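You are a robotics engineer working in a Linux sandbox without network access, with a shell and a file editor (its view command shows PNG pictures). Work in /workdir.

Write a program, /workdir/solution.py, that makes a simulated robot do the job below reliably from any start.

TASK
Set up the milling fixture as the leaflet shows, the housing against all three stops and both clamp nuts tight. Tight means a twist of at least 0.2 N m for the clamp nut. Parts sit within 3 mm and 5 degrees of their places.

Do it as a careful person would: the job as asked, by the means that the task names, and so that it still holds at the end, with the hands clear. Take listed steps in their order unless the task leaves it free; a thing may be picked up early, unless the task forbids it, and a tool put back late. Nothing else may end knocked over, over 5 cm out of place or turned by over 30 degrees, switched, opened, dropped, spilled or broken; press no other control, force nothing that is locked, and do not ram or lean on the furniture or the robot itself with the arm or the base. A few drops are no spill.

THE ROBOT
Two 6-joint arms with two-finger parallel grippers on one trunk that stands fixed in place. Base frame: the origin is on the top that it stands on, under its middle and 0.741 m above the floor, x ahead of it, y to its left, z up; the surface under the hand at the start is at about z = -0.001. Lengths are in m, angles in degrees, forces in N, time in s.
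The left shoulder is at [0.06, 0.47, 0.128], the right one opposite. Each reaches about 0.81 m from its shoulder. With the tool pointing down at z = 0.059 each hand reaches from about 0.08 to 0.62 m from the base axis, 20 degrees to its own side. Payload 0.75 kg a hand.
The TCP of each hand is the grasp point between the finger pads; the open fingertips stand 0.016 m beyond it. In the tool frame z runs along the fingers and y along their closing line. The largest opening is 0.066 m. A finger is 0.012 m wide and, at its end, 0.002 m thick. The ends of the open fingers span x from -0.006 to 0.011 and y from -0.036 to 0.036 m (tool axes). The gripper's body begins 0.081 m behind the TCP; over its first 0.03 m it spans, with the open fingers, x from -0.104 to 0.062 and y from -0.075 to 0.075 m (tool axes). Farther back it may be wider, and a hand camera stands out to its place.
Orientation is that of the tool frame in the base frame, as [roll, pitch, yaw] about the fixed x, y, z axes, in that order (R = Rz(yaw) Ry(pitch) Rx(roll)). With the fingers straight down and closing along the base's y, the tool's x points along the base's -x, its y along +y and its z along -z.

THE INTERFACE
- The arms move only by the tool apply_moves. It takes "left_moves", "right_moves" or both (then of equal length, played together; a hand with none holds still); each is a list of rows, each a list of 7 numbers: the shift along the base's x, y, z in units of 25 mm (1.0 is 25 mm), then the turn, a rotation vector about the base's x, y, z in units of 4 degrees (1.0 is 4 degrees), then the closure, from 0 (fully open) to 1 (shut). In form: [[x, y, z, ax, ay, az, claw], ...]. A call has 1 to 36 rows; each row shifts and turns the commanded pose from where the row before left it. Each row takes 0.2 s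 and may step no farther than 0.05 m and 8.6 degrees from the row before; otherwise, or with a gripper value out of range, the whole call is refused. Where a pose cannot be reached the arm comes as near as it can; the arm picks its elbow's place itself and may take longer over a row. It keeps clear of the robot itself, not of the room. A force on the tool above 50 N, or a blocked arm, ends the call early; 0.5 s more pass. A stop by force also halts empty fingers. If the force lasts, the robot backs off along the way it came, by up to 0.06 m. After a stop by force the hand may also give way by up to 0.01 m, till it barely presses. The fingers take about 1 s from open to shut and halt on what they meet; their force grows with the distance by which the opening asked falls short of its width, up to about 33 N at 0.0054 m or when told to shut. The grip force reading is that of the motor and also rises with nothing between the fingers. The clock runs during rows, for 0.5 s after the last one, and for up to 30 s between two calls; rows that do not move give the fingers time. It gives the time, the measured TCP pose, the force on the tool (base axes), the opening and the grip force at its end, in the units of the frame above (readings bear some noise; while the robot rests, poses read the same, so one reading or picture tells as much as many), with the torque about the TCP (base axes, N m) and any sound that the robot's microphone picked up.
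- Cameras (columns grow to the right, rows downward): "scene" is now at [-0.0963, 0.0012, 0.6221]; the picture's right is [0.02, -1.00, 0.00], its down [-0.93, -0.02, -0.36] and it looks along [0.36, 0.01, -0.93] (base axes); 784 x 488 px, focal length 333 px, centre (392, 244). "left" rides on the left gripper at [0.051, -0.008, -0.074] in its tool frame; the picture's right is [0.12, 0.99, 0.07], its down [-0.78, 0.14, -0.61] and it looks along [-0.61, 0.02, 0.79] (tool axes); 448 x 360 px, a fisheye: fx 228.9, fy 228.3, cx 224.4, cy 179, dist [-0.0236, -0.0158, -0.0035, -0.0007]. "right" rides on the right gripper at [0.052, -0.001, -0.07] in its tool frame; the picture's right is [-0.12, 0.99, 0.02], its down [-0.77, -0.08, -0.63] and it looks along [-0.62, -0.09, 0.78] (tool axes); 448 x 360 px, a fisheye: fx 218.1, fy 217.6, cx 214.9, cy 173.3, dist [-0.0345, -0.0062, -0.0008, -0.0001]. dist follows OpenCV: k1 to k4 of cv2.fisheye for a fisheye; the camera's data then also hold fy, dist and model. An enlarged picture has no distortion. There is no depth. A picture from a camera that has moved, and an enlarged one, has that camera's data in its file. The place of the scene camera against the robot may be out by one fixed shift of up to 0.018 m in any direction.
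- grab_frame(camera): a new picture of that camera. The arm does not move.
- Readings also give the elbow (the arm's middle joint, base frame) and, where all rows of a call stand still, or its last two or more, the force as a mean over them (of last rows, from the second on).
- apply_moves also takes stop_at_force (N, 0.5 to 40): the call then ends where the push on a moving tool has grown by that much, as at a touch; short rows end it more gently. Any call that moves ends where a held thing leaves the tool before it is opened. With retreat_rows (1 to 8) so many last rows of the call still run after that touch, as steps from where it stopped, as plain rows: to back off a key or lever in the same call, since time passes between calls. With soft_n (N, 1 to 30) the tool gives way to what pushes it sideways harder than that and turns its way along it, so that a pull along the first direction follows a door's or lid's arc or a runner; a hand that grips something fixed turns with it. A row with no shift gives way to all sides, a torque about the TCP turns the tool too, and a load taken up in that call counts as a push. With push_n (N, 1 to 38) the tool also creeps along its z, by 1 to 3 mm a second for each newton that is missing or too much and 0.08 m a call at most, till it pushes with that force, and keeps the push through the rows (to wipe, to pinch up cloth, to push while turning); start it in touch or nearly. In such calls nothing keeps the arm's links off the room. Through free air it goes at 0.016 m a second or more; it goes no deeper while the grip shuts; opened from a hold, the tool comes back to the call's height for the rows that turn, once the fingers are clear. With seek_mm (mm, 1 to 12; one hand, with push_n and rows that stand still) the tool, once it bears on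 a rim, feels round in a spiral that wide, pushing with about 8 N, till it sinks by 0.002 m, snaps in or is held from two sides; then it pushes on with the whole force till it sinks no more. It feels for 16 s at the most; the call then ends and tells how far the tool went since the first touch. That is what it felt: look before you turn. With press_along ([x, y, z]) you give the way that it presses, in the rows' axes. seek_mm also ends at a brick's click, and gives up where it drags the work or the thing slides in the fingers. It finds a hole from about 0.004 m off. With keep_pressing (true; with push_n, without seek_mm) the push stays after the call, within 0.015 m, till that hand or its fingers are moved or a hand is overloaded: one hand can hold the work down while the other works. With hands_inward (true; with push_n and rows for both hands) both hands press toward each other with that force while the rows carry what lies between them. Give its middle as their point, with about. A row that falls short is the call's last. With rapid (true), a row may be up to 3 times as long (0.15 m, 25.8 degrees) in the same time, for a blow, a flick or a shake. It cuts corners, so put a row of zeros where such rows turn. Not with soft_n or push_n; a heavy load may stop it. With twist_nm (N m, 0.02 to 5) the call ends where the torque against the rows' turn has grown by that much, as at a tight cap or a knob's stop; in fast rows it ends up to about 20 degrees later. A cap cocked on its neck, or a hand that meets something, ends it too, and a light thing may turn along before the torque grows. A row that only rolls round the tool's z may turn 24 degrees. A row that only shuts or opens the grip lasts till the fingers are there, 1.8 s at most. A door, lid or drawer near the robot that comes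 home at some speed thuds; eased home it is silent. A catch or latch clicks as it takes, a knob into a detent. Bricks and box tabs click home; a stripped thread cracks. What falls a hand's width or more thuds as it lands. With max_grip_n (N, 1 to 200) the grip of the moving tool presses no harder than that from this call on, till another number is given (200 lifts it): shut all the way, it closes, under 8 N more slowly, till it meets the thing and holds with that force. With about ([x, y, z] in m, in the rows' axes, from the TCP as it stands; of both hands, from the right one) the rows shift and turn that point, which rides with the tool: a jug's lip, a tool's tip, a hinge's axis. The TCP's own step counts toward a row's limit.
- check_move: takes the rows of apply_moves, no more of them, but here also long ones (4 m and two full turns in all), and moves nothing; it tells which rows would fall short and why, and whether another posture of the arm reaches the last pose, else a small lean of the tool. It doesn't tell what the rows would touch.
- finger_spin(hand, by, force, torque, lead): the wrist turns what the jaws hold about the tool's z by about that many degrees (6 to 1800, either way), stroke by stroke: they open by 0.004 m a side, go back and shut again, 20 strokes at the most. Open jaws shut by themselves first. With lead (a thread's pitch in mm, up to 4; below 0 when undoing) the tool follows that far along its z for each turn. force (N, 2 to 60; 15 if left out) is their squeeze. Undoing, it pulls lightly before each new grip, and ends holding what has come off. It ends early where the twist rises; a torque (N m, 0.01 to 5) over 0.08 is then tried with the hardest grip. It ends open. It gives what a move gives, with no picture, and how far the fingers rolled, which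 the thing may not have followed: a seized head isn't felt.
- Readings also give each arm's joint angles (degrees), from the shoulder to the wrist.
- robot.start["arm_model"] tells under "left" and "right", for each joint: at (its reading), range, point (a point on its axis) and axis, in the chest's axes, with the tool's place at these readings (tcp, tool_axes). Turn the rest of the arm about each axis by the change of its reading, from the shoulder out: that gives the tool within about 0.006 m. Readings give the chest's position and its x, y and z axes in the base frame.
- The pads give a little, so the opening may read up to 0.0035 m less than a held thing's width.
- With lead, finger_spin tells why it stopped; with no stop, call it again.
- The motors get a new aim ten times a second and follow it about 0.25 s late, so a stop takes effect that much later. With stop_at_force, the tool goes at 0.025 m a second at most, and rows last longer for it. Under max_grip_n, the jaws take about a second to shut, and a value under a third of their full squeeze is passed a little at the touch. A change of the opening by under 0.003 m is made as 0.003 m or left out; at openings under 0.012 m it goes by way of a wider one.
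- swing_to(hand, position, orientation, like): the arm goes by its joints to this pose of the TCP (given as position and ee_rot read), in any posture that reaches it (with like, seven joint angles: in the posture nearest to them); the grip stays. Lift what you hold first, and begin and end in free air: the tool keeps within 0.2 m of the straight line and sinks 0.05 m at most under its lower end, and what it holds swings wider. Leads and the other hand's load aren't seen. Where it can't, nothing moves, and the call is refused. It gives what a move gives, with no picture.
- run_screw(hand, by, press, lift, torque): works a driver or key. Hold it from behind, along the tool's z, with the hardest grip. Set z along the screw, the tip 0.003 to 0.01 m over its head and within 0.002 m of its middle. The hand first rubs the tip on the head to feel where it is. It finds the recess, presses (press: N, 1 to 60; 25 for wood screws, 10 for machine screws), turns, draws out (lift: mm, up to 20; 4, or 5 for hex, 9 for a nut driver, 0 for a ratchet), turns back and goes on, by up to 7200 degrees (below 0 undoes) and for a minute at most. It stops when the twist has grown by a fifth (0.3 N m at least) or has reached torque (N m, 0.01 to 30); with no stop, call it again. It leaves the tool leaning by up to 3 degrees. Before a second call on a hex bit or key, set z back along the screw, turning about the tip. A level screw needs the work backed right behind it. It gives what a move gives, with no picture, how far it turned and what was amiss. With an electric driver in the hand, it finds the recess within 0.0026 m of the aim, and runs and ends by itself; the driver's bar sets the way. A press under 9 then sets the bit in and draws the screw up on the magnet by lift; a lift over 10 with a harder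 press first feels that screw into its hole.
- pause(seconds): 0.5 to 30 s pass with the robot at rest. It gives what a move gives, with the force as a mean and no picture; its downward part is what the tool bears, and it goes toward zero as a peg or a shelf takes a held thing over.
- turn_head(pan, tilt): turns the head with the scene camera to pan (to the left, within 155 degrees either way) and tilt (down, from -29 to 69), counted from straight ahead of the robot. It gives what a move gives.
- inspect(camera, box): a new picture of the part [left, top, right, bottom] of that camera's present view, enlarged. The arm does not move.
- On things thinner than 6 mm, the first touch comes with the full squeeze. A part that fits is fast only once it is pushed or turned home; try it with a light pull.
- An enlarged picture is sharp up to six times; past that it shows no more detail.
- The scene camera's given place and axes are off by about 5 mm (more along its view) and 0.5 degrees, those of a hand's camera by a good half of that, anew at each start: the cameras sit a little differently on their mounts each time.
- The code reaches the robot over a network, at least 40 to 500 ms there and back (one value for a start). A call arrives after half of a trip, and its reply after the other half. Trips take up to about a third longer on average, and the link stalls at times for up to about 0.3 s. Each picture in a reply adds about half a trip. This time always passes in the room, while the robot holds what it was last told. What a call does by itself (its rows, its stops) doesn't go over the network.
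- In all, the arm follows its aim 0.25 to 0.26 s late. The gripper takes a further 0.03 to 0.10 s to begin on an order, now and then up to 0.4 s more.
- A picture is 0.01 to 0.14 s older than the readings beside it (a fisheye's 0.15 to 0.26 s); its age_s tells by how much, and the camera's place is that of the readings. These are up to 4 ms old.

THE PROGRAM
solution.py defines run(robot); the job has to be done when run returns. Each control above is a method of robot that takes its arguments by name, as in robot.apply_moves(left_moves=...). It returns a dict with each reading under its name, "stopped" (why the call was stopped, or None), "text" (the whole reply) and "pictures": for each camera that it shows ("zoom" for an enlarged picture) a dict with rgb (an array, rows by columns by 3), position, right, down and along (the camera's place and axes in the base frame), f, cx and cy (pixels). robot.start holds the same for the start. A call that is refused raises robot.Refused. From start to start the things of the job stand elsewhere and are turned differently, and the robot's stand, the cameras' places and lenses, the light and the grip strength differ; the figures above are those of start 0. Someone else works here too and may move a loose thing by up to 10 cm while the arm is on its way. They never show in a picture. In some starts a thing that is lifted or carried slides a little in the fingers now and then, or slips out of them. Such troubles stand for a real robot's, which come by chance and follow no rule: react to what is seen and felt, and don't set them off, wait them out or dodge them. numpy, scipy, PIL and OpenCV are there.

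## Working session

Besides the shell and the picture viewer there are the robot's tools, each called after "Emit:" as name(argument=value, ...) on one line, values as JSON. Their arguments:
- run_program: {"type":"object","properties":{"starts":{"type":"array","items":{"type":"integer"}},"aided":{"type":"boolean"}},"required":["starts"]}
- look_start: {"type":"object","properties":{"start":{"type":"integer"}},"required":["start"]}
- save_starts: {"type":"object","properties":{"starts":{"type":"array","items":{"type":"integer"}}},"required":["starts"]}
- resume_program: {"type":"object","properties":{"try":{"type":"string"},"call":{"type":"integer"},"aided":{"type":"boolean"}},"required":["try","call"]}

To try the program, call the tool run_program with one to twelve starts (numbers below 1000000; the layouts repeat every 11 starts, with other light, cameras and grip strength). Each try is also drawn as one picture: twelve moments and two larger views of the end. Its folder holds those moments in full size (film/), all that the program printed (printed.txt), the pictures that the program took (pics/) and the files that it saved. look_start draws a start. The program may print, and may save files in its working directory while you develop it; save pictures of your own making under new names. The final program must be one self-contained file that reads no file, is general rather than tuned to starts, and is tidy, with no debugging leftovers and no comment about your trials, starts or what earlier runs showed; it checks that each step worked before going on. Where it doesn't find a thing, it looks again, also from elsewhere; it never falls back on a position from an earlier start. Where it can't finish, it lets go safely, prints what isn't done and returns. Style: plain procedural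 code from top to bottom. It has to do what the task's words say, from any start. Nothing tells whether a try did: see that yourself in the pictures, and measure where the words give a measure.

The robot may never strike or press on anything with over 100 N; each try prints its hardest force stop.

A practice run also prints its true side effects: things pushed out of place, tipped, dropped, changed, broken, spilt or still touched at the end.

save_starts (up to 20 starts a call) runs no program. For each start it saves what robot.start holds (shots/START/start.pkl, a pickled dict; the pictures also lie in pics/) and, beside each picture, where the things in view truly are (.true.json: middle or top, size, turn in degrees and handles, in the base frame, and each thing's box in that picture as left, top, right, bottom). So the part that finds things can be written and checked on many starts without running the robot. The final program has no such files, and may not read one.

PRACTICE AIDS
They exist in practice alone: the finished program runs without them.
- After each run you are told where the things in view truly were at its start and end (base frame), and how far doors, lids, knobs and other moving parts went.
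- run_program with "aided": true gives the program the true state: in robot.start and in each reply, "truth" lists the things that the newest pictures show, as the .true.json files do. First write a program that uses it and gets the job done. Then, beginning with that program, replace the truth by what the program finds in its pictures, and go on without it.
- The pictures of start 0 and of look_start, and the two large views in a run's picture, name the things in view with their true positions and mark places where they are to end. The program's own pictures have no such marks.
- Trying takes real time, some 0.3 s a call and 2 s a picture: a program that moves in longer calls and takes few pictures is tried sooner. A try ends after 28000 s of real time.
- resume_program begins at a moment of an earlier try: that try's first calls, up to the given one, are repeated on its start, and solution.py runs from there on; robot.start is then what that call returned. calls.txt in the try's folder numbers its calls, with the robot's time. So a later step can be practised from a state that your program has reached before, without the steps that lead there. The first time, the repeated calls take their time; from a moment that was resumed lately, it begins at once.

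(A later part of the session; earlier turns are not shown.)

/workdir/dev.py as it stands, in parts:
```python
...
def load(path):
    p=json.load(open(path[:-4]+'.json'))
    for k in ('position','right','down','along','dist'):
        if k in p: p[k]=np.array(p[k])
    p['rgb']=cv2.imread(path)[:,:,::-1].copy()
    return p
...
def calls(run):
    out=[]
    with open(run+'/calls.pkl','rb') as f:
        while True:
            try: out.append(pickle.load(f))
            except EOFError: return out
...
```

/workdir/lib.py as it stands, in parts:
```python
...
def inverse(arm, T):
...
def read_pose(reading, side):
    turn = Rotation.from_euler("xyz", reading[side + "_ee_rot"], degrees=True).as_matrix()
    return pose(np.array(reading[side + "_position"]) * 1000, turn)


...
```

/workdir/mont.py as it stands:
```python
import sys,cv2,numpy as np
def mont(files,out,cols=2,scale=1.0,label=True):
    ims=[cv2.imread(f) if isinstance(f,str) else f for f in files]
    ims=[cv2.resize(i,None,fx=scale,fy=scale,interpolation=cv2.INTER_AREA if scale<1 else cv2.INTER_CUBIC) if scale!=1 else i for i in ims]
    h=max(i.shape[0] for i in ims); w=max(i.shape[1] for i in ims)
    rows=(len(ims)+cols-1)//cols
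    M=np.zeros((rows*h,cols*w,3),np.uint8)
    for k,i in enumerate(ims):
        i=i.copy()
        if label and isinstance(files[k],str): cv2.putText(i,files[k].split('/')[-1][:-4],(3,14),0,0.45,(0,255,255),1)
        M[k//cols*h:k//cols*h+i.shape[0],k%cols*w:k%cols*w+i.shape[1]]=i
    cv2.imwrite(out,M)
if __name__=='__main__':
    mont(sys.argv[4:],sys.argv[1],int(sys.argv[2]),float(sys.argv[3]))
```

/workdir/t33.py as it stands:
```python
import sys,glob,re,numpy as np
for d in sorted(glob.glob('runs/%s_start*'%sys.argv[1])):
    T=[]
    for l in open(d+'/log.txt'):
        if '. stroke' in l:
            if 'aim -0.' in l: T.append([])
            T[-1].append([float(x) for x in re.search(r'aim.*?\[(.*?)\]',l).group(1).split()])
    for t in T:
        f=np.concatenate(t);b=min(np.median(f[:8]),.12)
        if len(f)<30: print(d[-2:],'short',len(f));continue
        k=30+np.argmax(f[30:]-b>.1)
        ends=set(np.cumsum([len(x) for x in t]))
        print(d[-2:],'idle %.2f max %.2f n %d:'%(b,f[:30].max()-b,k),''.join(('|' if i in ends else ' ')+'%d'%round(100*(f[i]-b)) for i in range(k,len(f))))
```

Emit:
run_program(starts=[70,71,72,73,74,75,76,77,78,79,80])

```text
start 70: the program ran to its end; ended at 1248 s after 954 calls; force stops 0; side effects: none; picture: runs/055_start70/film.png
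truly, at the start (base frame, m): fixture plate middle [0.201, 0.024, 0.039], turned -89.0 degrees; rest pad middle [0.166, 0.323, 0.017], turned 16.0 degrees; rest pad middle [0.169, 0.277, 0.017], turned -39.0 degrees; rest pad middle [0.172, 0.23, 0.017], turned 39.0 degrees; stop pin middle [0.306, -0.14, 0.024], turned -2.0 degrees; stop pin middle [0.306, -0.186, 0.024], turned -20.0 degrees; stop pin middle [0.302, 0.335, 0.024], turned 51.0 degrees; heel post middle [0.301, 0.242, 0.031], turned 88.0 degrees; heel post middle [0.302, 0.288, 0.031], turned 37.0 degrees; setting block middle [0.307, -0.252, 0.025], turned 90.0 degrees; bearing housing middle [0.186, -0.242, 0.013], turned -59.0 degrees; strap clamp middle [0.009, -0.196, 0.005], turned -84.0 degrees; strap clamp middle [0.085, -0.224, 0.005], turned -98.0 degrees; clamp nut middle [0.033, 0.267, 0.006], turned -80.0 degrees; clamp nut middle [0.027, 0.173, 0.006], turned -53.0 degrees; heel block middle [0.307, -0.205, 0.008], turned -90.0 degrees
truly, at the end (base frame, m): fixture plate middle [0.201, 0.024, 0.039], turned -89.0 degrees; rest pad middle [0.183, 0.059, 0.019], turned -29.0 degrees; rest pad middle [0.217, 0.06, 0.019], turned -38.0 degrees; rest pad middle [0.202, -0.012, 0.019], turned 55.0 degrees; stop pin middle [0.236, 0.056, 0.026], turned -106.0 degrees; stop pin middle [0.237, -0.007, 0.026], turned -19.0 degrees; stop pin middle [0.18, 0.08, 0.026], turned 35.0 degrees; heel post middle [0.203, -0.086, 0.033], turned 29.0 degrees; heel post middle [0.199, 0.134, 0.033], turned -6.0 degrees; setting block middle [0.158, -0.054, 0.026], turned -88.0 degrees; bearing housing middle [0.202, 0.025, 0.044], turned -89.0 degrees; strap clamp middle [0.2, 0.101, 0.064],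 turned -89.0 degrees; strap clamp middle [0.203, -0.053, 0.064], turned 91.0 degrees; clamp nut middle [0.2, 0.1, 0.077], turned -45.0 degrees; clamp nut middle [0.203, -0.053, 0.077], turned -35.0 degrees; stop block middle [0.299, 0.292, 0.008], turned -90.0 degrees

start 71: the program ran to its end; ended at 1514 s after 1213 calls; force stops 0; side effects: none; picture: runs/055_start71/film.png
truly, at the start (base frame, m): fixture plate middle [0.208, -0.028, 0.038], turned -97.0 degrees; rest pad middle [0.153, 0.321, 0.015], turned -121.0 degrees; rest pad middle [0.142, 0.272, 0.015], turned -80.0 degrees; rest pad middle [0.262, 0.216, 0.015], turned 58.0 degrees; stop pin middle [0.277, -0.341, 0.022], turned -153.0 degrees; stop pin middle [0.13, 0.224, 0.022], turned 52.0 degrees; stop pin middle [0.281, 0.262, 0.022], turned 78.0 degrees; heel post middle [0.277, -0.291, 0.03], turned -85.0 degrees; heel post middle [0.3, 0.308, 0.03], turned -107.0 degrees; setting block middle [0.275, -0.411, 0.023], turned 89.0 degrees; bearing housing middle [0.174, -0.275, 0.01], turned -81.0 degrees; strap clamp middle [0.033, -0.188, 0.001], turned -84.0 degrees; strap clamp middle [-0.006, -0.31, 0.001], turned -73.0 degrees; clamp nut middle [-0.009, 0.277, 0.003], turned -89.0 degrees; clamp nut middle [0.059, 0.222, 0.003], turned -87.0 degrees; leaflet middle [0.468, 0.059, 0.121], turned -91.0 degrees
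truly, at the end (base frame, m): fixture plate middle [0.208, -0.027, 0.038], turned -97.0 degrees; rest pad middle [0.195, 0.013, 0.017], turned -174.0 degrees; rest pad middle [0.231, 0.008, 0.017], turned -88.0 degrees; rest pad middle [0.204, -0.065, 0.017], turned -144.0 degrees; stop pin middle [0.242, -0.066, 0.024], turned -176.0 degrees; stop pin middle [0.25, 0.001, 0.024], turned 135.0 degrees; stop pin middle [0.195, 0.035, 0.024], turned 27.0 degrees; heel post middle [0.194, -0.144, 0.032], turned -45.0 degrees; heel post middle [0.222, 0.089, 0.032], turned -175.0 degrees; setting block middle [0.151, -0.103, 0.025], turned -98.0 degrees; bearing housing middle [0.209, -0.026, 0.044], turned -97.0 degrees; strap clamp middle [0.218, 0.054, 0.065], turned -96.0 degrees; strap clamp middle [0.198, -0.109, 0.065], turned 83.0 degrees; clamp nut middle [0.218, 0.054, 0.078], turned 54.0 degrees; clamp nut middle [0.198, -0.109, 0.078], turned 149.0 degrees; heel block middle [0.274, -0.362, 0.005], turned -90.0 degrees

start 72: the program ran to its end; ended at 1141 s after 900 calls; force stops 0; side effects: none; picture: runs/055_start72/film.png
truly, at the start (base frame, m): fixture plate middle [0.209, -0.04, 0.045], turned -84.0 degrees; rest pad middle [0.148, 0.27, 0.02], turned -76.0 degrees; rest pad middle [0.181, 0.228, 0.02], turned 142.0 degrees; rest pad middle [0.213, 0.186, 0.02], turned 120.0 degrees; stop pin middle [0.317, 0.28, 0.028], turned -25.0 degrees; stop pin middle [0.322, 0.227, 0.028], turned 53.0 degrees; stop pin middle [0.327, 0.174, 0.028], turned 173.0 degrees; heel post middle [0.381, -0.225, 0.036], turned 82.0 degrees; heel post middle [0.387, -0.278, 0.036], turned 54.0 degrees; setting block middle [0.395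, -0.353, 0.029], turned 96.0 degrees; bearing housing middle [0.305, -0.32, 0.015], turned -78.0 degrees; strap clamp middle [0.189, -0.3, 0.006], turned -103.0 degrees; strap clamp middle [0.212, -0.42, 0.006], turned -29.0 degrees; clamp nut middle [0.036, 0.19, 0.007], turned -98.0 degrees; clamp nut middle [0.071, 0.116, 0.007], turned -106.0 degrees; stop block middle [0.322, 0.227, 0.01], turned -85.0 degrees
truly, at the end (base frame, m): fixture plate middle [0.209, -0.04, 0.045], turned -84.0 degrees; rest pad middle [0.224, 0.002, 0.022], turned 132.0 degrees; rest pad middle [0.213, -0.08, 0.022], turned 110.0 degrees; stop pin middle [0.181, 0.022, 0.03], turned -33.0 degrees; stop pin middle [0.246, 0.001, 0.03], turned 86.0 degrees; stop pin middle [0.254, -0.071, 0.03], turned 177.0 degrees; heel post middle [0.197, 0.086, 0.038], turned 163.0 degrees; heel post middle [0.222, -0.165, 0.038], turned 120.0 degrees; setting block middle [0.167, -0.132, 0.031], turned -84.0 degrees; bearing housing middle [0.21, -0.039, 0.051], turned -84.0 degrees; strap clamp middle [0.201, 0.048, 0.074], turned -84.0 degrees; strap clamp middle [0.218, -0.127, 0.074], turned 95.0 degrees; clamp nut middle [0.2, 0.048, 0.088], turned -36.0 degrees; clamp nut middle [0.218, -0.127, 0.088], turned 54.0 degrees; heel block middle [0.386, -0.303, 0.01], turned -82.0 degrees; stop block middle [0.319, 0.231, 0.01], turned -85.0 degrees

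start 73: the program ran to its end; ended at 2393 s after 1698 calls; force stops 0; side effects: none; picture: runs/055_start73/film.png
truly, at the start (base frame, m): fixture plate middle [0.193, -0.095, 0.035], turned -90.0 degrees; rest pad middle [0.342, 0.198, 0.013], turned -14.0 degrees; rest pad middle [0.178, 0.245, 0.013], turned 45.0 degrees; rest pad middle [0.195, 0.2, 0.013], turned 0.0 degrees; stop pin middle [0.359, 0.153, 0.02], turned -19.0 degrees; stop pin middle [0.323, -0.364, 0.02], turned 107.0 degrees; stop pin middle [0.161, 0.29, 0.02], turned 120.0 degrees; heel post middle [0.325, 0.243, 0.028], turned -64.0 degrees; heel post middle [0.317, -0.411, 0.028], turned 65.0 degrees; setting block middle [0.308, -0.478, 0.021], turned 82.0 degrees; bearing housing middle [0.143, -0.316, 0.009], turned -63.0 degrees; strap clamp middle [-0.005, -0.21, 0.0], turned -63.0 degrees; strap clamp middle [0.185, -0.518, 0.0], turned -85.0 degrees; clamp nut middle [0.052, 0.187, 0.002], turned -54.0 degrees; clamp nut middle [0.116, 0.099, 0.002], turned -62.0 degrees; heel block middle [0.315, -0.431, 0.004], turned -98.0 degrees
truly, at the end (base frame, m): fixture plate middle [0.193, -0.095, 0.035], turned -90.0 degrees; rest pad middle [0.192, -0.131, 0.015], turned -15.0 degrees; rest pad middle [0.176, -0.058, 0.015], turned -49.0 degrees; rest pad middle [0.21, -0.058, 0.015], turned -46.0 degrees; stop pin middle [0.229, -0.063, 0.022], turned 28.0 degrees; stop pin middle [0.229, -0.128, 0.022], turned 56.0 degrees; stop pin middle [0.173, -0.037, 0.022], turned 87.0 degrees; heel post middle [0.193, 0.018, 0.03], turned -110.0 degrees; heel post middle [0.192, -0.208, 0.03], turned 144.0 degrees; setting block middle [0.146, -0.173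, 0.023], turned -91.0 degrees; bearing housing middle [0.193, -0.094, 0.041], turned -90.0 degrees; strap clamp middle [0.193, -0.016, 0.062], turned -90.0 degrees; strap clamp middle [0.192, -0.174, 0.062], turned 91.0 degrees; clamp nut middle [0.193, -0.016, 0.075], turned 8.0 degrees; clamp nut middle [0.192, -0.173, 0.075], turned 177.0 degrees; heel block middle [0.309, -0.432, 0.004], turned -97.0 degrees

start 74: the program ran to its end; ended at 1265 s after 926 calls; force stops 0; side effects: none; picture: runs/055_start74/film.png
truly, at the start (base frame, m): fixture plate middle [0.199, 0.017, 0.036], turned -89.0 degrees; rest pad middle [0.169, 0.354, 0.011], turned -8.0 degrees; rest pad middle [0.171, 0.301, 0.011], turned -26.0 degrees; rest pad middle [0.173, 0.248, 0.011], turned -5.0 degrees; stop pin middle [0.297, 0.394, 0.019], turned -50.0 degrees; stop pin middle [0.284, 0.343, 0.019], turned -175.0 degrees; stop pin middle [0.271, 0.291, 0.019], turned -60.0 degrees; heel post middle [0.324, -0.201, 0.027], turned -71.0 degrees; heel post middle [0.324, -0.254, 0.027], turned -36.0 degrees; setting block middle [0.325, -0.328, 0.02], turned 91.0 degrees; bearing housing middle [0.18, -0.214, 0.007], turned -121.0 degrees; strap clamp middle [0.018, -0.157, -0.003], turned -98.0 degrees; strap clamp middle [0.112, -0.313, -0.003], turned -119.0 degrees; clamp nut middle [0.018, 0.167, -0.001], turned -59.0 degrees; clamp nut middle [0.075, 0.173, -0.001], turned -82.0 degrees; leaflet middle [0.518, 0.058, 0.122], turned -86.0 degrees
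truly, at the end (base frame, m): fixture plate middle [0.199, 0.017, 0.036], turned -89.0 degrees; rest pad middle [0.217, 0.058, 0.013], turned -25.0 degrees; rest pad middle [0.199, -0.023, 0.013], turned 10.0 degrees; stop pin middle [0.175, 0.081, 0.021], turned -52.0 degrees; stop pin middle [0.239, 0.054, 0.021], turned -162.0 degrees; stop pin middle [0.24, -0.018, 0.021], turned 12.0 degrees; heel post middle [0.197, 0.143, 0.029], turned -41.0 degrees; heel post middle [0.201, -0.108, 0.029], turned 9.0 degrees; setting block middle [0.149, -0.07, 0.022], turned -89.0 degrees; bearing housing middle [0.199, 0.019, 0.042], turned -89.0 degrees; strap clamp middle [0.197, 0.105, 0.065], turned -88.0 degrees; strap clamp middle [0.2, -0.07, 0.065], turned 91.0 degrees; clamp nut middle [0.2, -0.07, 0.079], turned 77.0 degrees; clamp nut middle [0.197, 0.104, 0.079], turned -115.0 degrees; stop block middle [0.283, 0.343, 0.001], turned -104.0 degrees; heel block middle [0.323, -0.275, 0.001], turned -89.0 degrees

start 75: the program ran to its end; ended at 1158 s after 929 calls; force stops 0; side effects: none; picture: runs/055_start75/film.png
truly, at the start (base frame, m): fixture plate middle [0.145, -0.011, 0.034], turned -82.0 degrees; rest pad middle [0.306, -0.136, 0.013], turned -110.0 degrees; rest pad middle [0.066, 0.305, 0.013], turned -172.0 degrees; rest pad middle [0.219, 0.295, 0.013], turned -59.0 degrees; stop pin middle [0.078, 0.213, 0.019], turned 15.0 degrees; stop pin middle [0.194, 0.256, 0.019], turned -73.0 degrees; stop pin middle [0.072, 0.259, 0.019], turned 145.0 degrees; heel post middle [0.169, 0.217, 0.027], turned -9.0 degrees; heel post middle [0.31, -0.182, 0.027], turned 5.0 degrees; setting block middle [0.316,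 -0.247, 0.02], turned 95.0 degrees; bearing housing middle [0.199, -0.308, 0.008], turned -72.0 degrees; strap clamp middle [0.1, -0.275, 0.0], turned -60.0 degrees; strap clamp middle [0.0, -0.312, 0.0], turned -72.0 degrees; clamp nut middle [-0.074, 0.098, 0.002], turned -72.0 degrees; clamp nut middle [0.065, 0.137, 0.002], turned -125.0 degrees; leaflet middle [0.451, -0.016, 0.136], turned -85.0 degrees
truly, at the end (base frame, m):

start 76: the program ran to its end; ended at 1496 s after 987 calls; force stops 0; side effects: none; picture: runs/055_start76/film.png
truly, at the start (base frame, m): fixture plate middle [0.186, 0.007, 0.038], turned -84.0 degrees; rest pad middle [0.199, 0.319, 0.014], turned 22.0 degrees; rest pad middle [0.204, 0.266, 0.014], turned -56.0 degrees; rest pad middle [0.208, 0.213, 0.014], turned -10.0 degrees; stop pin middle [0.303, 0.255, 0.021], turned -115.0 degrees; stop pin middle [0.308, 0.202, 0.021], turned -76.0 degrees; stop pin middle [0.313, 0.149, 0.021], turned -87.0 degrees; heel post middle [0.35, -0.209, 0.03], turned -38.0 degrees; heel post middle [0.354, -0.262, 0.03], turned -29.0 degrees; setting block middle [0.36, -0.337, 0.022], turned 95.0 degrees; bearing housing middle [0.263, -0.282, 0.009], turned -101.0 degrees; strap clamp middle [0.02, -0.241, -0.001], turned -103.0 degrees; strap clamp middle [0.251, -0.404, -0.001], turned -89.0 degrees; clamp nut middle [0.07, 0.271, 0.001], turned -93.0 degrees; clamp nut middle [-0.041, 0.179, 0.001], turned -99.0 degrees; leaflet middle [0.505, -0.001, 0.117], turned -86.0 degrees
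truly, at the end (base frame, m): fixture plate middle [0.186, 0.007, 0.038], turned -84.0 degrees; rest pad middle [0.163, 0.045, 0.016], turned -20.0 degrees; rest pad middle [0.201, 0.049, 0.016], turned -65.0 degrees; rest pad middle [0.191, -0.033, 0.016], turned 11.0 degrees; stop pin middle [0.158, 0.068, 0.023], turned -122.0 degrees; stop pin middle [0.223, 0.047, 0.023], turned -39.0 degrees; stop pin middle [0.231, -0.025, 0.023], turned -36.0 degrees; heel post middle [0.173, 0.131, 0.032], turned 29.0 degrees; heel post middle [0.199, -0.118, 0.032], turned 38.0 degrees; setting block middle [0.145, -0.085, 0.024], turned -84.0 degrees; bearing housing middle [0.187, 0.008, 0.045], turned -84.0 degrees; strap clamp middle [0.177, 0.094, 0.067], turned -84.0 degrees; strap clamp middle [0.196, -0.08, 0.067], turned 96.0 degrees; clamp nut middle [0.177, 0.093, 0.082], turned -61.0 degrees; clamp nut middle [0.195, -0.08, 0.082], turned 174.0 degrees; heel block middle [0.352, -0.285, 0.004], turned -86.0 degrees

start 77: the program ran to its end; ended at 1799 s after 1071 calls; force stops 0; side effects: fixture nut on the floor; picture: runs/055_start77/film.png
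truly, at the start (base frame, m): fixture plate middle [0.202, 0.007, 0.04], turned -85.0 degrees; rest pad middle [0.136, 0.337, 0.018], turned 147.0 degrees; rest pad middle [0.221, 0.249, 0.018], turned -45.0 degrees; rest pad middle [0.116, 0.243, 0.018], turned 106.0 degrees; stop pin middle [0.217, 0.344, 0.024], turned -6.0 degrees; stop pin middle [0.219, 0.297, 0.024], turned -167.0 degrees; stop pin middle [0.126, 0.29, 0.024], turned 90.0 degrees; heel post middle [0.309, -0.182, 0.032], turned 157.0 degrees; heel post middle [0.312, -0.23, 0.032], turned 26.0 degrees; setting block middle [0.316, -0.297, 0.025], turned 93.0 degrees; bearing housing middle [0.186, -0.215, 0.013], turned -73.0 degrees; strap clamp middle [0.059, -0.222, 0.005], turned -77.0 degrees; strap clamp middle [0.192, -0.346, 0.005], turned -121.0 degrees; clamp nut middle [0.035, 0.28, 0.006], turned -123.0 degrees; clamp nut middle [0.039, 0.124, 0.006], turned -87.0 degrees; leaflet middle [0.437, 0.117, 0.135], turned -96.0 degrees
truly, at the end (base frame, m): fixture plate middle [0.202, 0.007, 0.04], turned -85.0 degrees; rest pad middle [0.181, 0.042, 0.02], turned 106.0 degrees; rest pad middle [0.216, 0.044, 0.02], turned -10.0 degrees; rest pad middle [0.205, -0.03, 0.02], turned 141.0 degrees; stop pin middle [0.177, 0.063, 0.026], turned -21.0 degrees; stop pin middle [0.235, 0.043, 0.026], turned -135.0 degrees; stop pin middle [0.241, -0.023, 0.026], turned 127.0 degrees; heel post middle [0.192, 0.12, 0.034], turned -168.0 degrees; heel post middle [0.211, -0.106, 0.034], turned 75.0 degrees; setting block middle [0.162, -0.075, 0.027], turned -85.0 degrees; bearing housing middle [0.202, 0.008, 0.046], turned -85.0 degrees; strap clamp middle [0.195, 0.085, 0.066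], turned -85.0 degrees; strap clamp middle [0.209, -0.072, 0.066], turned 95.0 degrees; clamp nut middle [0.195, 0.085, 0.079], turned 169.0 degrees; stop block middle [0.216, 0.301, 0.009], turned -88.0 degrees; heel block middle [0.312, -0.249, 0.009], turned -87.0 degrees
Not done: the nut at (82, 0) mm on the plate.

start 78: the program ran to its end; ended at 1173 s after 947 calls; force stops 0; side effects: none; picture: runs/055_start78/film.png
truly, at the start (base frame, m): fixture plate middle [0.181, 0.053, 0.036], turned -82.0 degrees; rest pad middle [0.174, 0.353, 0.013], turned -122.0 degrees; rest pad middle [0.154, 0.306, 0.013], turned -112.0 degrees; rest pad middle [0.135, 0.258, 0.013], turned 99.0 degrees; stop pin middle [0.288, 0.307, 0.02], turned 177.0 degrees; stop pin middle [0.294, 0.256, 0.02], turned 154.0 degrees; stop pin middle [0.301, 0.205, 0.02], turned 82.0 degrees; heel post middle [0.371, -0.126, 0.028], turned -73.0 degrees; heel post middle [0.369, -0.177, 0.028], turned 25.0 degrees; setting block middle [0.365, -0.249, 0.021], turned 87.0 degrees; bearing housing middle [0.191, -0.263, 0.008], turned -88.0 degrees; strap clamp middle [0.019, -0.117, -0.001], turned -97.0 degrees; strap clamp middle [0.102, -0.295, -0.001], turned -106.0 degrees; clamp nut middle [0.008, 0.314, 0.0], turned -56.0 degrees; clamp nut middle [0.01, 0.173, 0.0], turned -104.0 degrees; heel block middle [0.368, -0.198, 0.003], turned -93.0 degrees
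truly, at the end (base frame, m): fixture plate middle [0.181, 0.053, 0.036], turned -82.0 degrees; rest pad middle [0.158, 0.089, 0.015], turned 35.0 degrees; rest pad middle [0.194, 0.094, 0.015], turned -119.0 degrees; rest pad middle [0.186, 0.014, 0.015], turned 121.0 degrees; stop pin middle [0.151, 0.112, 0.022], turned 154.0 degrees; stop pin middle [0.215, 0.093, 0.022], turned -167.0 degrees; stop pin middle [0.224, 0.024, 0.022], turned 118.0 degrees; heel post middle [0.165, 0.173, 0.03], turned -23.0 degrees; heel post middle [0.197, -0.067, 0.03], turned 78.0 degrees; setting block middle [0.143, -0.037, 0.023], turned -83.0 degrees; bearing housing middle [0.181, 0.054, 0.043], turned -82.0 degrees; strap clamp middle [0.169, 0.137, 0.064], turned -82.0 degrees; strap clamp middle [0.192, -0.031, 0.064], turned 98.0 degrees; clamp nut middle [0.17, 0.136, 0.078], turned 11.0 degrees; clamp nut middle [0.192, -0.03, 0.078], turned -60.0 degrees; stop block middle [0.292, 0.257, 0.003], turned -82.0 degrees

start 79: the program ran to its end; ended at 1219 s after 900 calls; force stops 0; side effects: none; picture: runs/055_start79/film.png
truly, at the start (base frame, m): fixture plate middle [0.157, 0.0, 0.037], turned -86.0 degrees; rest pad middle [0.2, 0.308, 0.015], turned 26.0 degrees; rest pad middle [0.118, 0.244, 0.015], turned 97.0 degrees; rest pad middle [0.188, 0.262, 0.015], turned -38.0 degrees; stop pin middle [0.114, 0.291, 0.022], turned 68.0 degrees; stop pin middle [0.286, -0.274, 0.022], turned -166.0 degrees; stop pin middle [0.123, 0.197, 0.022], turned -128.0 degrees; heel post middle [0.276, -0.228, 0.029], turned -144.0 degrees; heel post middle [0.213, 0.353, 0.029], turned -76.0 degrees; setting block middle [0.3, -0.339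, 0.022], turned 102.0 degrees; bearing housing middle [0.16, -0.278, 0.011], turned -115.0 degrees; strap clamp middle [-0.038, -0.199, 0.002], turned -65.0 degrees; strap clamp middle [0.103, -0.237, 0.002], turned -114.0 degrees; clamp nut middle [0.012, 0.267, 0.004], turned -50.0 degrees; clamp nut middle [0.037, 0.147, 0.004], turned -64.0 degrees; leaflet middle [0.391, 0.052, 0.14], turned -91.0 degrees
truly, at the end (base frame, m): fixture plate middle [0.157, 0.0, 0.037], turned -86.0 degrees; rest pad middle [0.137, 0.034, 0.017], turned -29.0 degrees; rest pad middle [0.171, 0.037, 0.017], turned -3.0 degrees; stop pin middle [0.133, 0.055, 0.024], turned 60.0 degrees; stop pin middle [0.195, -0.029, 0.023], turned 169.0 degrees; stop pin middle [0.19, 0.034, 0.023], turned -49.0 degrees; heel post middle [0.165, -0.111, 0.031], turned -95.0 degrees; heel post middle [0.148, 0.111, 0.031], turned -130.0 degrees; setting block middle [0.117, -0.08, 0.024], turned -86.0 degrees; bearing housing middle [0.157, 0.001, 0.042], turned -86.0 degrees; strap clamp middle [0.151, 0.078, 0.062], turned -86.0 degrees; strap clamp middle [0.162, -0.077, 0.062], turned 94.0 degrees; clamp nut middle [0.151, 0.077, 0.075], turned -114.0 degrees; clamp nut middle [0.162, -0.077, 0.075], turned -10.0 degrees; heel block middle [0.288, -0.294, 0.006], turned -77.0 degrees; stop block middle [0.199, 0.309, 0.006], turned -104.0 degrees

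start 80: the program ran to its end; ended at 1371 s after 962 calls; force stops 0; side effects: none; picture: runs/055_start80/film.png
truly, at the start (base frame, m): fixture plate middle [0.171, -0.028, 0.037], turned -76.0 degrees; rest pad middle [0.182, 0.291, 0.015], turned -152.0 degrees; rest pad middle [0.062, 0.252, 0.015], turned -169.0 degrees; rest pad middle [0.182, 0.242, 0.015], turned -164.0 degrees; stop pin middle [0.072, 0.3, 0.022], turned -143.0 degrees; stop pin middle [0.053, 0.205, 0.022], turned 31.0 degrees; stop pin middle [0.182, 0.194, 0.022], turned 113.0 degrees; heel post middle [0.339, -0.187, 0.029], turned 170.0 degrees; heel post middle [0.348, -0.235, 0.029], turned -97.0 degrees; setting block middle [0.361, -0.302, 0.023], turned 101.0 degrees; bearing housing middle [0.218, -0.258, 0.01], turned -84.0 degrees; strap clamp middle [0.016, -0.238, 0.002], turned -87.0 degrees; strap clamp middle [0.214, -0.432, 0.002], turned -87.0 degrees; clamp nut middle [0.081, 0.139, 0.003], turned -111.0 degrees; clamp nut middle [-0.045, 0.083, 0.003], turned -42.0 degrees; leaflet middle [0.394, 0.109, 0.124], turned -77.0 degrees
truly, at the end (base frame, m): fixture plate middle [0.171, -0.028, 0.037], turned -76.0 degrees; rest pad middle [0.145, 0.003, 0.017], turned 164.0 degrees; rest pad middle [0.18, -0.064, 0.017], turned -164.0 degrees; stop pin middle [0.137, 0.024, 0.024], turned -128.0 degrees; stop pin middle [0.199, 0.013, 0.024], turned 137.0 degrees; stop pin middle [0.215, -0.052, 0.024], turned 70.0 degrees; heel post middle [0.143, 0.083, 0.031], turned -131.0 degrees; heel post middle [0.198, -0.14, 0.031], turned -23.0 degrees; setting block middle [0.145, -0.117, 0.024], turned -77.0 degrees; bearing housing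 middle [0.171, -0.027, 0.043], turned -76.0 degrees; strap clamp middle [0.152, 0.049, 0.064], turned -76.0 degrees; strap clamp middle [0.19, -0.106, 0.064], turned 104.0 degrees; clamp nut middle [0.152, 0.049, 0.077], turned -58.0 degrees; clamp nut middle [0.19, -0.106, 0.077], turned 21.0 degrees; heel block middle [0.348, -0.256, 0.005], turned -79.0 degrees; stop block middle [0.178, 0.249, 0.005], turned -89.0 degrees
```

```bash
cd /workdir; python3 t72.py 055 | head -9; cat ev.sh; for s in 71 73 77; do echo "== $s"; grep -h "TROUBLE\|STOP\|MISSED\|NO PLAN\|HEARD\|LOST\|RESYNC\|not settled\|END\|PINCH\|NUDGE\|HAND V" runs/055_start$s/log.txt | tr -s ' ' | cut -c1-110 | head -40; done
```

```text
192
[[0.1 0.3 0.7]
 [0.3 1.1 1.8]
 [0.6 1.6 2.7]
 [3.1 4.9 4.7]]
055_start77 356 54 [-2.3 -4.9 -4.7] [ 0.1 -1.6 -1.4] [-4.0, -10.4, 3.1] [-2. 72.]
055_start73 548 38 [-0.5  0.1 -4.1] [ 0.2  0.  13.4] [1.0, 0.5, -0.5] [74. 34.]
055_start73 609 38 [ 0.  -0.5  3.4] [ 0.  -0.  11.3] [1.8, 2.5, 6.2] [ 1. 56.]
055_start73 777 23 [-3.1 -3.2 -0.2] [ 6.2  7.5 19.5] [0.3, -0.6, -3.3] [22. 75.]
# usage: ev.sh RUN [width]
for d in runs/$1_start*; do echo "== $d"; grep -h "TROUBLE\|MISSED\|STOP\|SWUNG\|HEARD\|PLATE\|not settled\|END\|Error\|LOST\|TWIN\|NO PLAN\|HAND VIEWS\|DROP HOOK" $d/log.txt | sed 's/; the commanded pose is now the measured one//; s/ (\(left\|right\) hand)//; s/stopped in //' | tr -s ' ' | cut -c1-${2:-130}; done
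== 71
[524 598s] not settled 2 [-0.37 -3.23 -6.94] [ 1.2 1.9 12.9]
[525 599s] MISSED 1 21.74
[609 678s] STOP left stopped in row 3 (left hand): the held thing left the tool; the commanded pose is now the
[609 678s] TROUBLE nut [(True, 0.0), (False, 37.6)]
[854 1014s] HEARD : thud
[854 1014s] STOP left stopped in row 6 (left hand): the held thing left the tool; the commanded pose is now th
[854 1014s] TROUBLE nut [(True, 0.0), (False, 37.6)]
[1207 1497s] END real 1998.06 open 0 strap 0.66 [-0.2 -0.3 0.3] strap 0.67 [-0.5 -0.1 0.7] housing 0.70 [-0.9 
[1212 1506s] END gaps 1212 -0.11(0.6)[0.9 0.2] -0.66(0.6)[1.2 0.5] -0.39(0.7)[-0. 0.6] H [-1.2 1.2 0.7] 0.58 0
== 73
[307 371s] STOP right stopped in row 4 (right hand): the held thing left the tool; the commanded pose is now t
[307 371s] TROUBLE housing [(False, 29.0), (True, 0.0)]
[318 375s] LOST heel post [325.76 242.98 13.91]
[445 577s] MISSED 1 12.40
[476 611s] STOP right stopped in row 4 (right hand): the held thing left the tool; the commanded pose is now t
[476 611s] TROUBLE setting block [(False, 25.9), (True, 1.9)]
[540 761s] RESYNC [ 0.26 0.37 1.22 3.62 -0.6 -3.93]
[567 796s] STOP right stopped in row 4 (right hand): the held thing left the tool; the commanded pose is now t
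[567 796s] TROUBLE setting block [(False, 25.9), (True, 0.0)]
[629 947s] RESYNC [ 0.05 -0.44 1.7 3.08 -2.12 -3.57]
[644 968s] RESYNC [-0.19 0.41 2.28 0.09 -3.04 0.58]
[668 996s] MISSED 1 13.15
[677 1005s] MISSED 2 13.16
[759 1088s] STOP swung too far 9.73 -6.74
[759 1088s] TROUBLE strap [(False, 25.9), (True, 22.700000000000003)]
[769 1103s] STOP swung too far 9.38 -5.22
[769 1103s] TROUBLE strap [(False, 25.9), (True, 22.700000000000003)]
[775 1117s] STOP right stopped in row 8 (right hand): the force on the tool changed by as much as was asked; t
[791 1126s] LOST strap [ 185.91 -519.44 -5.46]
[818 1162s] NO PLAN strap 21 85 [ 183.36 -516.45 -5.24] up [0. 0. 1.]
[835 1162s] NUDGE [19.13 46.19 0. ] [-0.39 0.16 -0.91] -157.56
[845 1200s] TROUBLE strap [(False, 25.9), (False, 2.2)]
[857 1205s] LOST strap [ 183.36 -516.45 -5.24]
[883 1240s] NO PLAN strap 20 85 [ 190.49 -475.6 -5.15] up [0. 0. 1.]
[905 1240s] NUDGE [ 0. 50. 0.] [-0.42 0. -0.91] -157.07
[916 1278s] TROUBLE strap [(False, 25.9), (False, 3.0)]
[928 1282s] LOST strap [ 190.49 -475.6 -5.15]
[951 1316s] NO PLAN strap 17 85 [ 186.59 -431.09 -5.29] up [ 0.01 -0. 1. ]
[966 1316s] PINCH 19.69 span 51.93 at [5.26 1.51 7.43] closing [-0.65 0.76 0. ] [ -2. 17. 130. 12. 69. 11.] to
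[968 1341s] STOP right , approached as far as the arm can: row 4 (row 4: the arm would meet the robot's body; 
[968 1341s] TROUBLE strap [(False, 25.9), (False, 65.8)]
[980 1345s] LOST strap [ 186.59 -431.09 -5.29]
[1003 1377s] NO PLAN strap 17 85 [ 186.68 -431.04 -5.3 ] up [0. 0. 1.]
[1014 1377s] NUDGE [ 0. 50. 0.] [-0.42 0. -0.91] -166.05
[1022 1409s] STOP right stopped in row 10 (right hand): the force on the tool changed by as much as was asked;
[1024 1412s] TROUBLE strap [(False, 25.9), (False, 3.4)]
[1036 1416s] LOST strap [ 186.68 -431.04 -5.3 ]
[1061 1452s] NO PLAN strap 19 85 [ 183.89 -414.9 -5.15] up [-0.01 -0.01 1. ]
[1076 1452s] PINCH 15.73 span 51.60 at [5.32 0.62 7.7 ] closing [-0.68 0.73 -0. ] [ 10. 4. 138. 9. 58. 16.] to
[1078 1480s] STOP right , approached as far as the arm can: row 5 (row 5: the arm would meet the robot's body;
== 77
[105 147s] MISSED 1 12.49
[180 235s] MISSED 1 12.33
[261 333s] not settled 9 [-0.97 0.34 -1.44] [-0.5 -0.5 -3.1]
[264 337s] MISSED 1 12.35
[486 617s] RESYNC [ 0.18 1.39 -3.69 0.28 1.89 -0.09]
[495 626s] RESYNC [-0.29 -1.77 3.76 0.11 -2.24 -0.02]
[537 678s] not settled 2 [-0.97 -2.2 -5.48] [ 2. 2.5 12.1]
[538 679s] MISSED 1 20.06
[546 688s] not settled 2 [-1.01 -3.7 -6.09] [ 1.4 1.4 14.4]
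[547 689s] MISSED 2 20.37
[553 696s] not settled 2 [-0.65 -2.09 -5.48] [-0.5 -2.6 15.9]
[554 698s] MISSED 3 19.26
[801 1066s] HEARD : thud, thud, thud, thud
[801 1066s] STOP left stopped in row 5 (left hand): the held thing left the tool; the commanded pose is now th
[801 1066s] TROUBLE nut [(True, 0.0), (False, 36.8)]
[821 1110s] RESYNC [ 0.32 0.44 2.85 -0.94 -3.11 0.07]
[833 1153s] HAND VIEWS
[869 1244s] TROUBLE nut [(False, 65.5), (False, 36.8)]
[902 1328s] HAND VIEWS
[940 1435s] TROUBLE nut [(False, 65.5), (False, 65.8)]
[973 1522s] HAND VIEWS
[999 1597s] TROUBLE nut [(False, 65.5), (False, 65.8)]
[1001 1606s] RESYNC [ 1.86 0.1 -3.22 -0.55 2.83 2.11]
[1032 1683s] HAND VIEWS
[1067 1783s] END real 1957.49 open 1 strap 0.67 [ 0.4 -0.4 0. ] strap 0.68 [ 0.5 0.2 -0.3] housing 0.67 [-0.4 
[1070 1791s] END gaps 1070 -1.11(0.6)[ 0.4 -0.5] -0.89(0.5)[ 0.6 -0.6] -0.03(0.7)[-0.2 -0.1] H [-0.6 1. -0.3] 
```

```bash
cd /workdir && awk -F'[][ ]' '$2>=705 && $2<=776' runs/055_start73/log.txt | grep -v "settled\|feel\|plate" | tr -s ' ' | cut -c1-175 | awk '/refused/{n++; if(n>4)next}1' | head -32; echo ...; awk -F'[][ ]' '$2>1078' runs/055_start73/log.txt | grep "TROUBLE\|STOP\|NO PLAN\|PINCH\|NUDGE\|\] plan" | tr -s ' ' | cut -c1-170 | head -14; python3 t33.py 055 | tail -24 | cut -c1-150
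```

```text
[705 1035s] gripped 0.04 [ 0.33 0.02 0.25 -0.63 0.58 0.34] [ 0.4 -3.1 2.4]
[706 1035s] held 0.71 [-0.32 -0.02 -0.01 0.02 -0.04 -0.2 ] 
[708 1038s] . travel (0, 120) 17.19 14
[711 1043s] . held 0.64 0.64 [-0.04 0.01 2.75 0. 0.05 0.12] swung 0.67 [ 0.1 -0.06 2.21 0.01 0.57 0.05] 
[711 1043s] held 0.64 [-0.04 0.01 2.75 0. 0.05 0.12] 
[714 1045s] . held 0.64 0.64 [-0.01 0.01 -0.12 0. 0.06 0.08] swung 0.68 [ 0.13 -0.05 -0.74 0.01 0.66 0.03] 
[714 1045s] held 0.64 [-0.01 0.01 -0.12 0. 0.06 0.08] 
[720 1052s] . home [ 0.45 0.53 -0.3 ] [-0.4 -1.4 1.4]
[726 1057s] look strap 0.75 [ 0.17 -0.32 0.08] -0.03 
[726 1057s] placed strap [0.32 0.17 0.08] -0.03
[726 1057s] checkpoint 726
[727 1057s] . refused inf [ 186.65 -526.82 12.71] [-46. 3. 141. 18. 58. 28.] t: row 4, 5, 6, 7 
[728 1057s] . refused inf [ 186.47 -524.83 13.46] [-37. -7. 145. 12. 51. 41.] t: row 4, 5, 6, 7 
[729 1057s] . refused inf [ 186.07 -520.45 15.56] [ -45. 1. 141. 19. 59. -151.] t: row 4, 5, 6, 7 
[730 1057s] . refused inf [ 188.21 -543.95 13.46] [-42. -4. 143. 11. 51. 37.] t: row 5, 6, 7 
[740 1057s] plan strap [ 186. -519. -5.] up [0. 0. 1.] -> [ 82 0 42 180] ('right', 20) lean 36 span 23 cost 15.96 [-55. 15. 132. 20. 67. 19.] [ 73. 39. 77. -9. 99. -14.]
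[743 1068s] look strap 0.69 [-0.05 -0.03 -0.15] 0.12 
[745 1070s] look strap 0.72 [ 0.01 -0.3 -0.02] 0.05 
[752 1078s] gripped 0.04 [ 0.17 -1.07 0.66 0.01 0.08 -0.2 ] [ 1.1 -2.2 2.8]
[753 1078s] held 0.66 [ 0.13 -0.16 0.01 -0.03 -0.03 0.38] 
[758 1088s] . held 0.37 0.40 [-1.05 -0.01 1.46 0.02 -0.01 -0.07] swung 0.74 [ 3.37 0.06 -0.42 -0.05 -11.65 0.13] SWUNG
[758 1088s] held 0.74 [ 3.37 0.06 -0.42 -0.05 -11.65 0.13] 
[759 1088s] STOP swung too far 9.73 -6.74
[759 1088s] TROUBLE strap [(False, 25.9), (True, 22.700000000000003)]
[762 1095s] checkpoint 762
[763 1095s] plan strap [ 186. -519. -5.] up [0. 0. 1.] -> [ 82 0 42 180] ('right', 20) lean 36 span 23 cost 21.96 [-55. 15. 132. 20. 67. 19.] [ 73. 39. 77. -9. 99. -14.]
[765 1098s] . travel (0, 50) 17.19 14
[768 1103s] . held 0.63 0.65 [-1.23 -0.07 1.12 0.07 -0.07 -0.14] swung 0.75 [ 0.09 -0.02 0.33 0.08 -3.2 -0.16] 
[768 1103s] held 0.63 [-1.23 -0.07 1.12 0.07 -0.07 -0.14] 
[769 1103s] STOP swung too far 9.38 -5.22
[769 1103s] TROUBLE strap [(False, 25.9), (True, 22.700000000000003)]
[769 1103s] . travel (50, 0) 17.19 14
...
[1079 1480s] STOP right , approached as far as the arm can: row 1 (row 1: the arm would meet the robot's body; short by 0.027 m and 0.0 degrees)
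[1080 1481s] STOP right , approached as far as the arm can: row 1 (row 1: the arm would meet the robot's body; short by 0.031 m and 0.0 degrees)
[1081 1482s] STOP right , approached as far as the arm can: row 1 (row 1: the arm would meet the robot's body; short by 0.027 m and 0.0 degrees)
[1092 1505s] STOP right , approached as far as the arm can: row 1 (row 1: the arm would meet the robot's body; short by 0.029 m and 0.0 degrees)
[1093 1506s] STOP right , approached as far as the arm can: row 1 (row 1: the arm would meet the robot's body; short by 0.03 m and 0.0 degrees)
[1094 1507s] STOP right , approached as far as the arm can: row 1 (row 1: the arm would meet the robot's body; short by 0.03 m and 0.0 degrees)
[1095 1508s] STOP right , approached as far as the arm can: row 1 (row 1: the arm would meet the robot's body; short by 0.03 m and 0.0 degrees)
[1096 1509s] STOP right , approached as far as the arm can: row 1 (row 1: the arm would meet the robot's body; short by 0.03 m and 0.0 degrees)
[1097 1510s] STOP right , approached as far as the arm can: row 1 (row 1: the arm would meet the robot's body; short by 0.03 m and 0.0 degrees)
[1098 1511s] STOP right , approached as far as the arm can: row 1 (row 1: the arm would meet the robot's body; short by 0.03 m and 0.0 degrees)
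[1099 1512s] STOP right , approached as far as the arm can: row 1 (row 1: the arm would meet the robot's body; short by 0.03 m and 0.0 degrees)
[1100 1513s] STOP right , approached as far as the arm can: row 1 (row 1: the arm would meet the robot's body; short by 0.029 m and 0.0 degrees)
[1101 1514s] STOP right , approached as far as the arm can: row 1 (row 1: the arm would meet the robot's body; short by 0.03 m and 0.0 degrees)
[1102 1515s] STOP right , approached as far as the arm can: row 1 (row 1: the arm would meet the robot's body; short by 0.021 m and 0.0 degrees)
70 idle 0.06 max 0.03 n 35: |26 29 28 34 28
70 idle 0.04 max 0.05 n 35: |24 35 39 22 26
71 idle 0.06 max 0.01 n 43:  21 37 19 36 22 18 26
71 idle 0.08 max 0.02 n 43:  24 36 9 20 33 16 27 33
72 idle 0.05 max 0.05 n 45:  47 44
72 idle 0.08 max 0.03 n 45:  42 41
73 idle 0.07 max 0.04 n 45:  12 24 18 30 20 38|22 34
73 idle 0.06 max 0.04 n 43:  13 22 33 24 21 18 28
74 idle 0.07 max 0.04 n 43:  14 28 46 56
74 idle 0.07 max 0.07 n 43:  22 34 55 46
75 idle 0.08 max 0.03 n 38:  30 44 34 38 44
75 idle 0.06 max 0.06 n 38:  36 51 42
76 idle 0.06 max 0.07 n 53:  14 26 42 66
76 idle 0.07 max 0.03 n 51:  24 43 62
77 idle 0.06 max 0.05 n 45:  12 23 29 19 23 20 21
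78 idle 0.04 max 0.07 n 43:  27 49 30 39 34
78 idle 0.06 max 0.05 n 45:  23 32 25 43 16|16 33
79 idle 0.06 max 0.03 n 37:  26 40 57
79 idle 0.05 max 0.04 n 39:  38 47 50
80 idle 0.07 max 0.03 n 45:  21 14 28 9 22 19 10 24 20|20 16 17 30
80 idle 0.08 max 0.03 n 43:  22 25 11 15 25 3 19 29 8 25
```

```bash
cd /workdir && awk -F'[][ ]' '$2>1102' runs/055_start73/log.txt | grep "TROUBLE\|STOP\|NO PLAN\|PINCH\|NUDGE\|\] plan\|HAND V\|RESYNC" | tr -s ' ' | sed 's/, approached as far as the arm can//; s/the arm would meet the robot.s body//' | cut -c1-150 | awk '/STOP/{n++; if(n>3)next}1' | head -14; python3 - <<'E'
from dev import *
from lib import *
arm=pickle.load(open('runs/055_start73/ck726.pkl','rb'))['arms'][1]
for n,k,kw,r in calls('runs/055_start73'):
    if k=='apply_moves' and (1077<=n<=1081 or 1101<=n<=1104):
        R=np.array(kw['right_moves']); T=read_pose(r,'right')
        print(n,len(R),(R[0,:3]*25).round(),(R[:,:3].sum(0)*25).round(),R[0,6].round(2),T[:3,3].round(),inverse(arm,T).round(),r['right_grip_width'],'out of reach' in r['text'])
E
```

```text
[1133 1546s] plan strap [ 184. -415. -5.] up [0. 0. 1.] -> [ 82 0 42 180] ('right', 69) lean 36 span 23 cost 47.59 [ -18. 12. 134. 23. 66. -159.] [ 73
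[1142 1583s] RESYNC [-0.46 -0.26 1.82 -0.01 -3.09 -0.75]
[1143 1584s] STOP right : row 1 (row 1: ; short by 0.003 m and 1.0 degrees)
[1146 1587s] TROUBLE strap [(False, 25.9), (False, 37.0)]
[1183 1629s] NO PLAN strap 19 85 [ 183.94 -415.02 -5.2 ] up [-0. -0. 1.]
[1207 1629s] NUDGE [-19.13 46.19 0. ] [-0.39 -0.16 -0.91] -169.57
[1217 1669s] TROUBLE strap [(False, 25.9), (False, 3.4)]
[1255 1710s] plan strap [ 163. -377. -5.] up [0. 0. 1.] -> [ 82 0 42 180] ('right', 61) lean 36 span 23 cost 43.29 [ 84. 14. 134. -21. 65. -19.] [ 45.
[1290 1770s] plan housing [195. -93. 28.] up [0. 0. 1.] -> [-0. 0. 12. 0.] ('right', 7) lean 0 span 54 cost 0.00 [ 70. 27. 92. 1. 62. -19.] [ 70. 27. 
[1300 1788s] plan strap [194. -16. 57.] up [0. 0. 1.] -> [-82 0 42 0] ('left', 0) lean 0 span 23 cost 0.00 [-75. 45. 59. -1. 76. 17.] [-75. 45. 59. -1
[1310 1805s] plan strap [ 193. -173. 57.] up [0. 0. 1.] -> [ 82 0 42 180] ('right', 0) lean 0 span 23 cost 0.00 [ 66. 13. 107. 1. 60. -23.] [ 66. 13. 
[1341 1823s] plan nut [ 53. 188. -5.] up [0. 0. 1.] -> [-95. 123. -22. 0. 0. 0.] ('left', 0) lean 0 span 27 cost 14.51 [-91. 14. 121. -0. 45. -1.] [-6
[1394 1869s] plan nut [311. -3. -5.] up [0. 0. 1.] -> [-82 0 61 0] ('right', 0) lean 0 span 27 cost 2.98 [ 62. 54. 54. 1. 72. -27.] [ 74. 37. 68. 1. 7
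[1556 2121s] plan nut [117. 99. -5.] up [0. 0. 1.] -> [82 0 61 0] ('right', 0) lean 0 span 27 cost 5.39 [ 84. 64. 35. 1. 81. -94.] [ 66. 11. 106. 1. 6
1077 23 [ 2.  0. 24.] [-44.  14.  43.] 0.01 [ 195. -421.  133.] [ 10. -14. 125.   7.  89.  20.] 0.0659 False
1078 7 [ -1.   0. -17.] [ -7.   2. -84.] 0.01 [ 191. -420.   70.] [ 10.  -8. 133.   8.  74.  19.] 0.0659 True
1079 2 [-0.  1. 33.] [-0.  2. 65.] 0.01 [ 188. -420.   72.] [ 10.  -8. 133.   8.  75.  19.] 0.0659 True
1080 2 [-0.  1. 32.] [-0.  2. 64.] 0.01 [ 188. -420.   72.] [ 10.  -8. 133.   8.  75.  19.] 0.0659 True
1081 2 [-0.  1. 32.] [-0.  2. 64.] 0.01 [ 186. -420.   76.] [ 10.  -9. 133.   8.  76.  19.] 0.0659 True
1101 17 [-0.  1. 30.] [ 78. -79.  62.] 0.0 [ 186. -420.   76.] [ 10.  -9. 133.   8.  76.  19.] 0.0659 True
1102 17 [-0.  1. 30.] [ 78. -79.  62.] 0.0 [ 186. -420.   85.] [ 10. -10. 132.   8.  79.  19.] 0.0659 True
1103 17 [-0.  1. 25.] [ 78. -80.  53.] 0.0 [ 264. -496.  138.] [ -7. -15. 122.  -0.  74. 126.] 0.0659 False
1104 5 [ -1.  -2. -14.] [ -4.  -5. -43.] 0.0 [ 265. -501.  100.] [ -9. -12. 127.   0.  65. 124.] 0.0659 False
```

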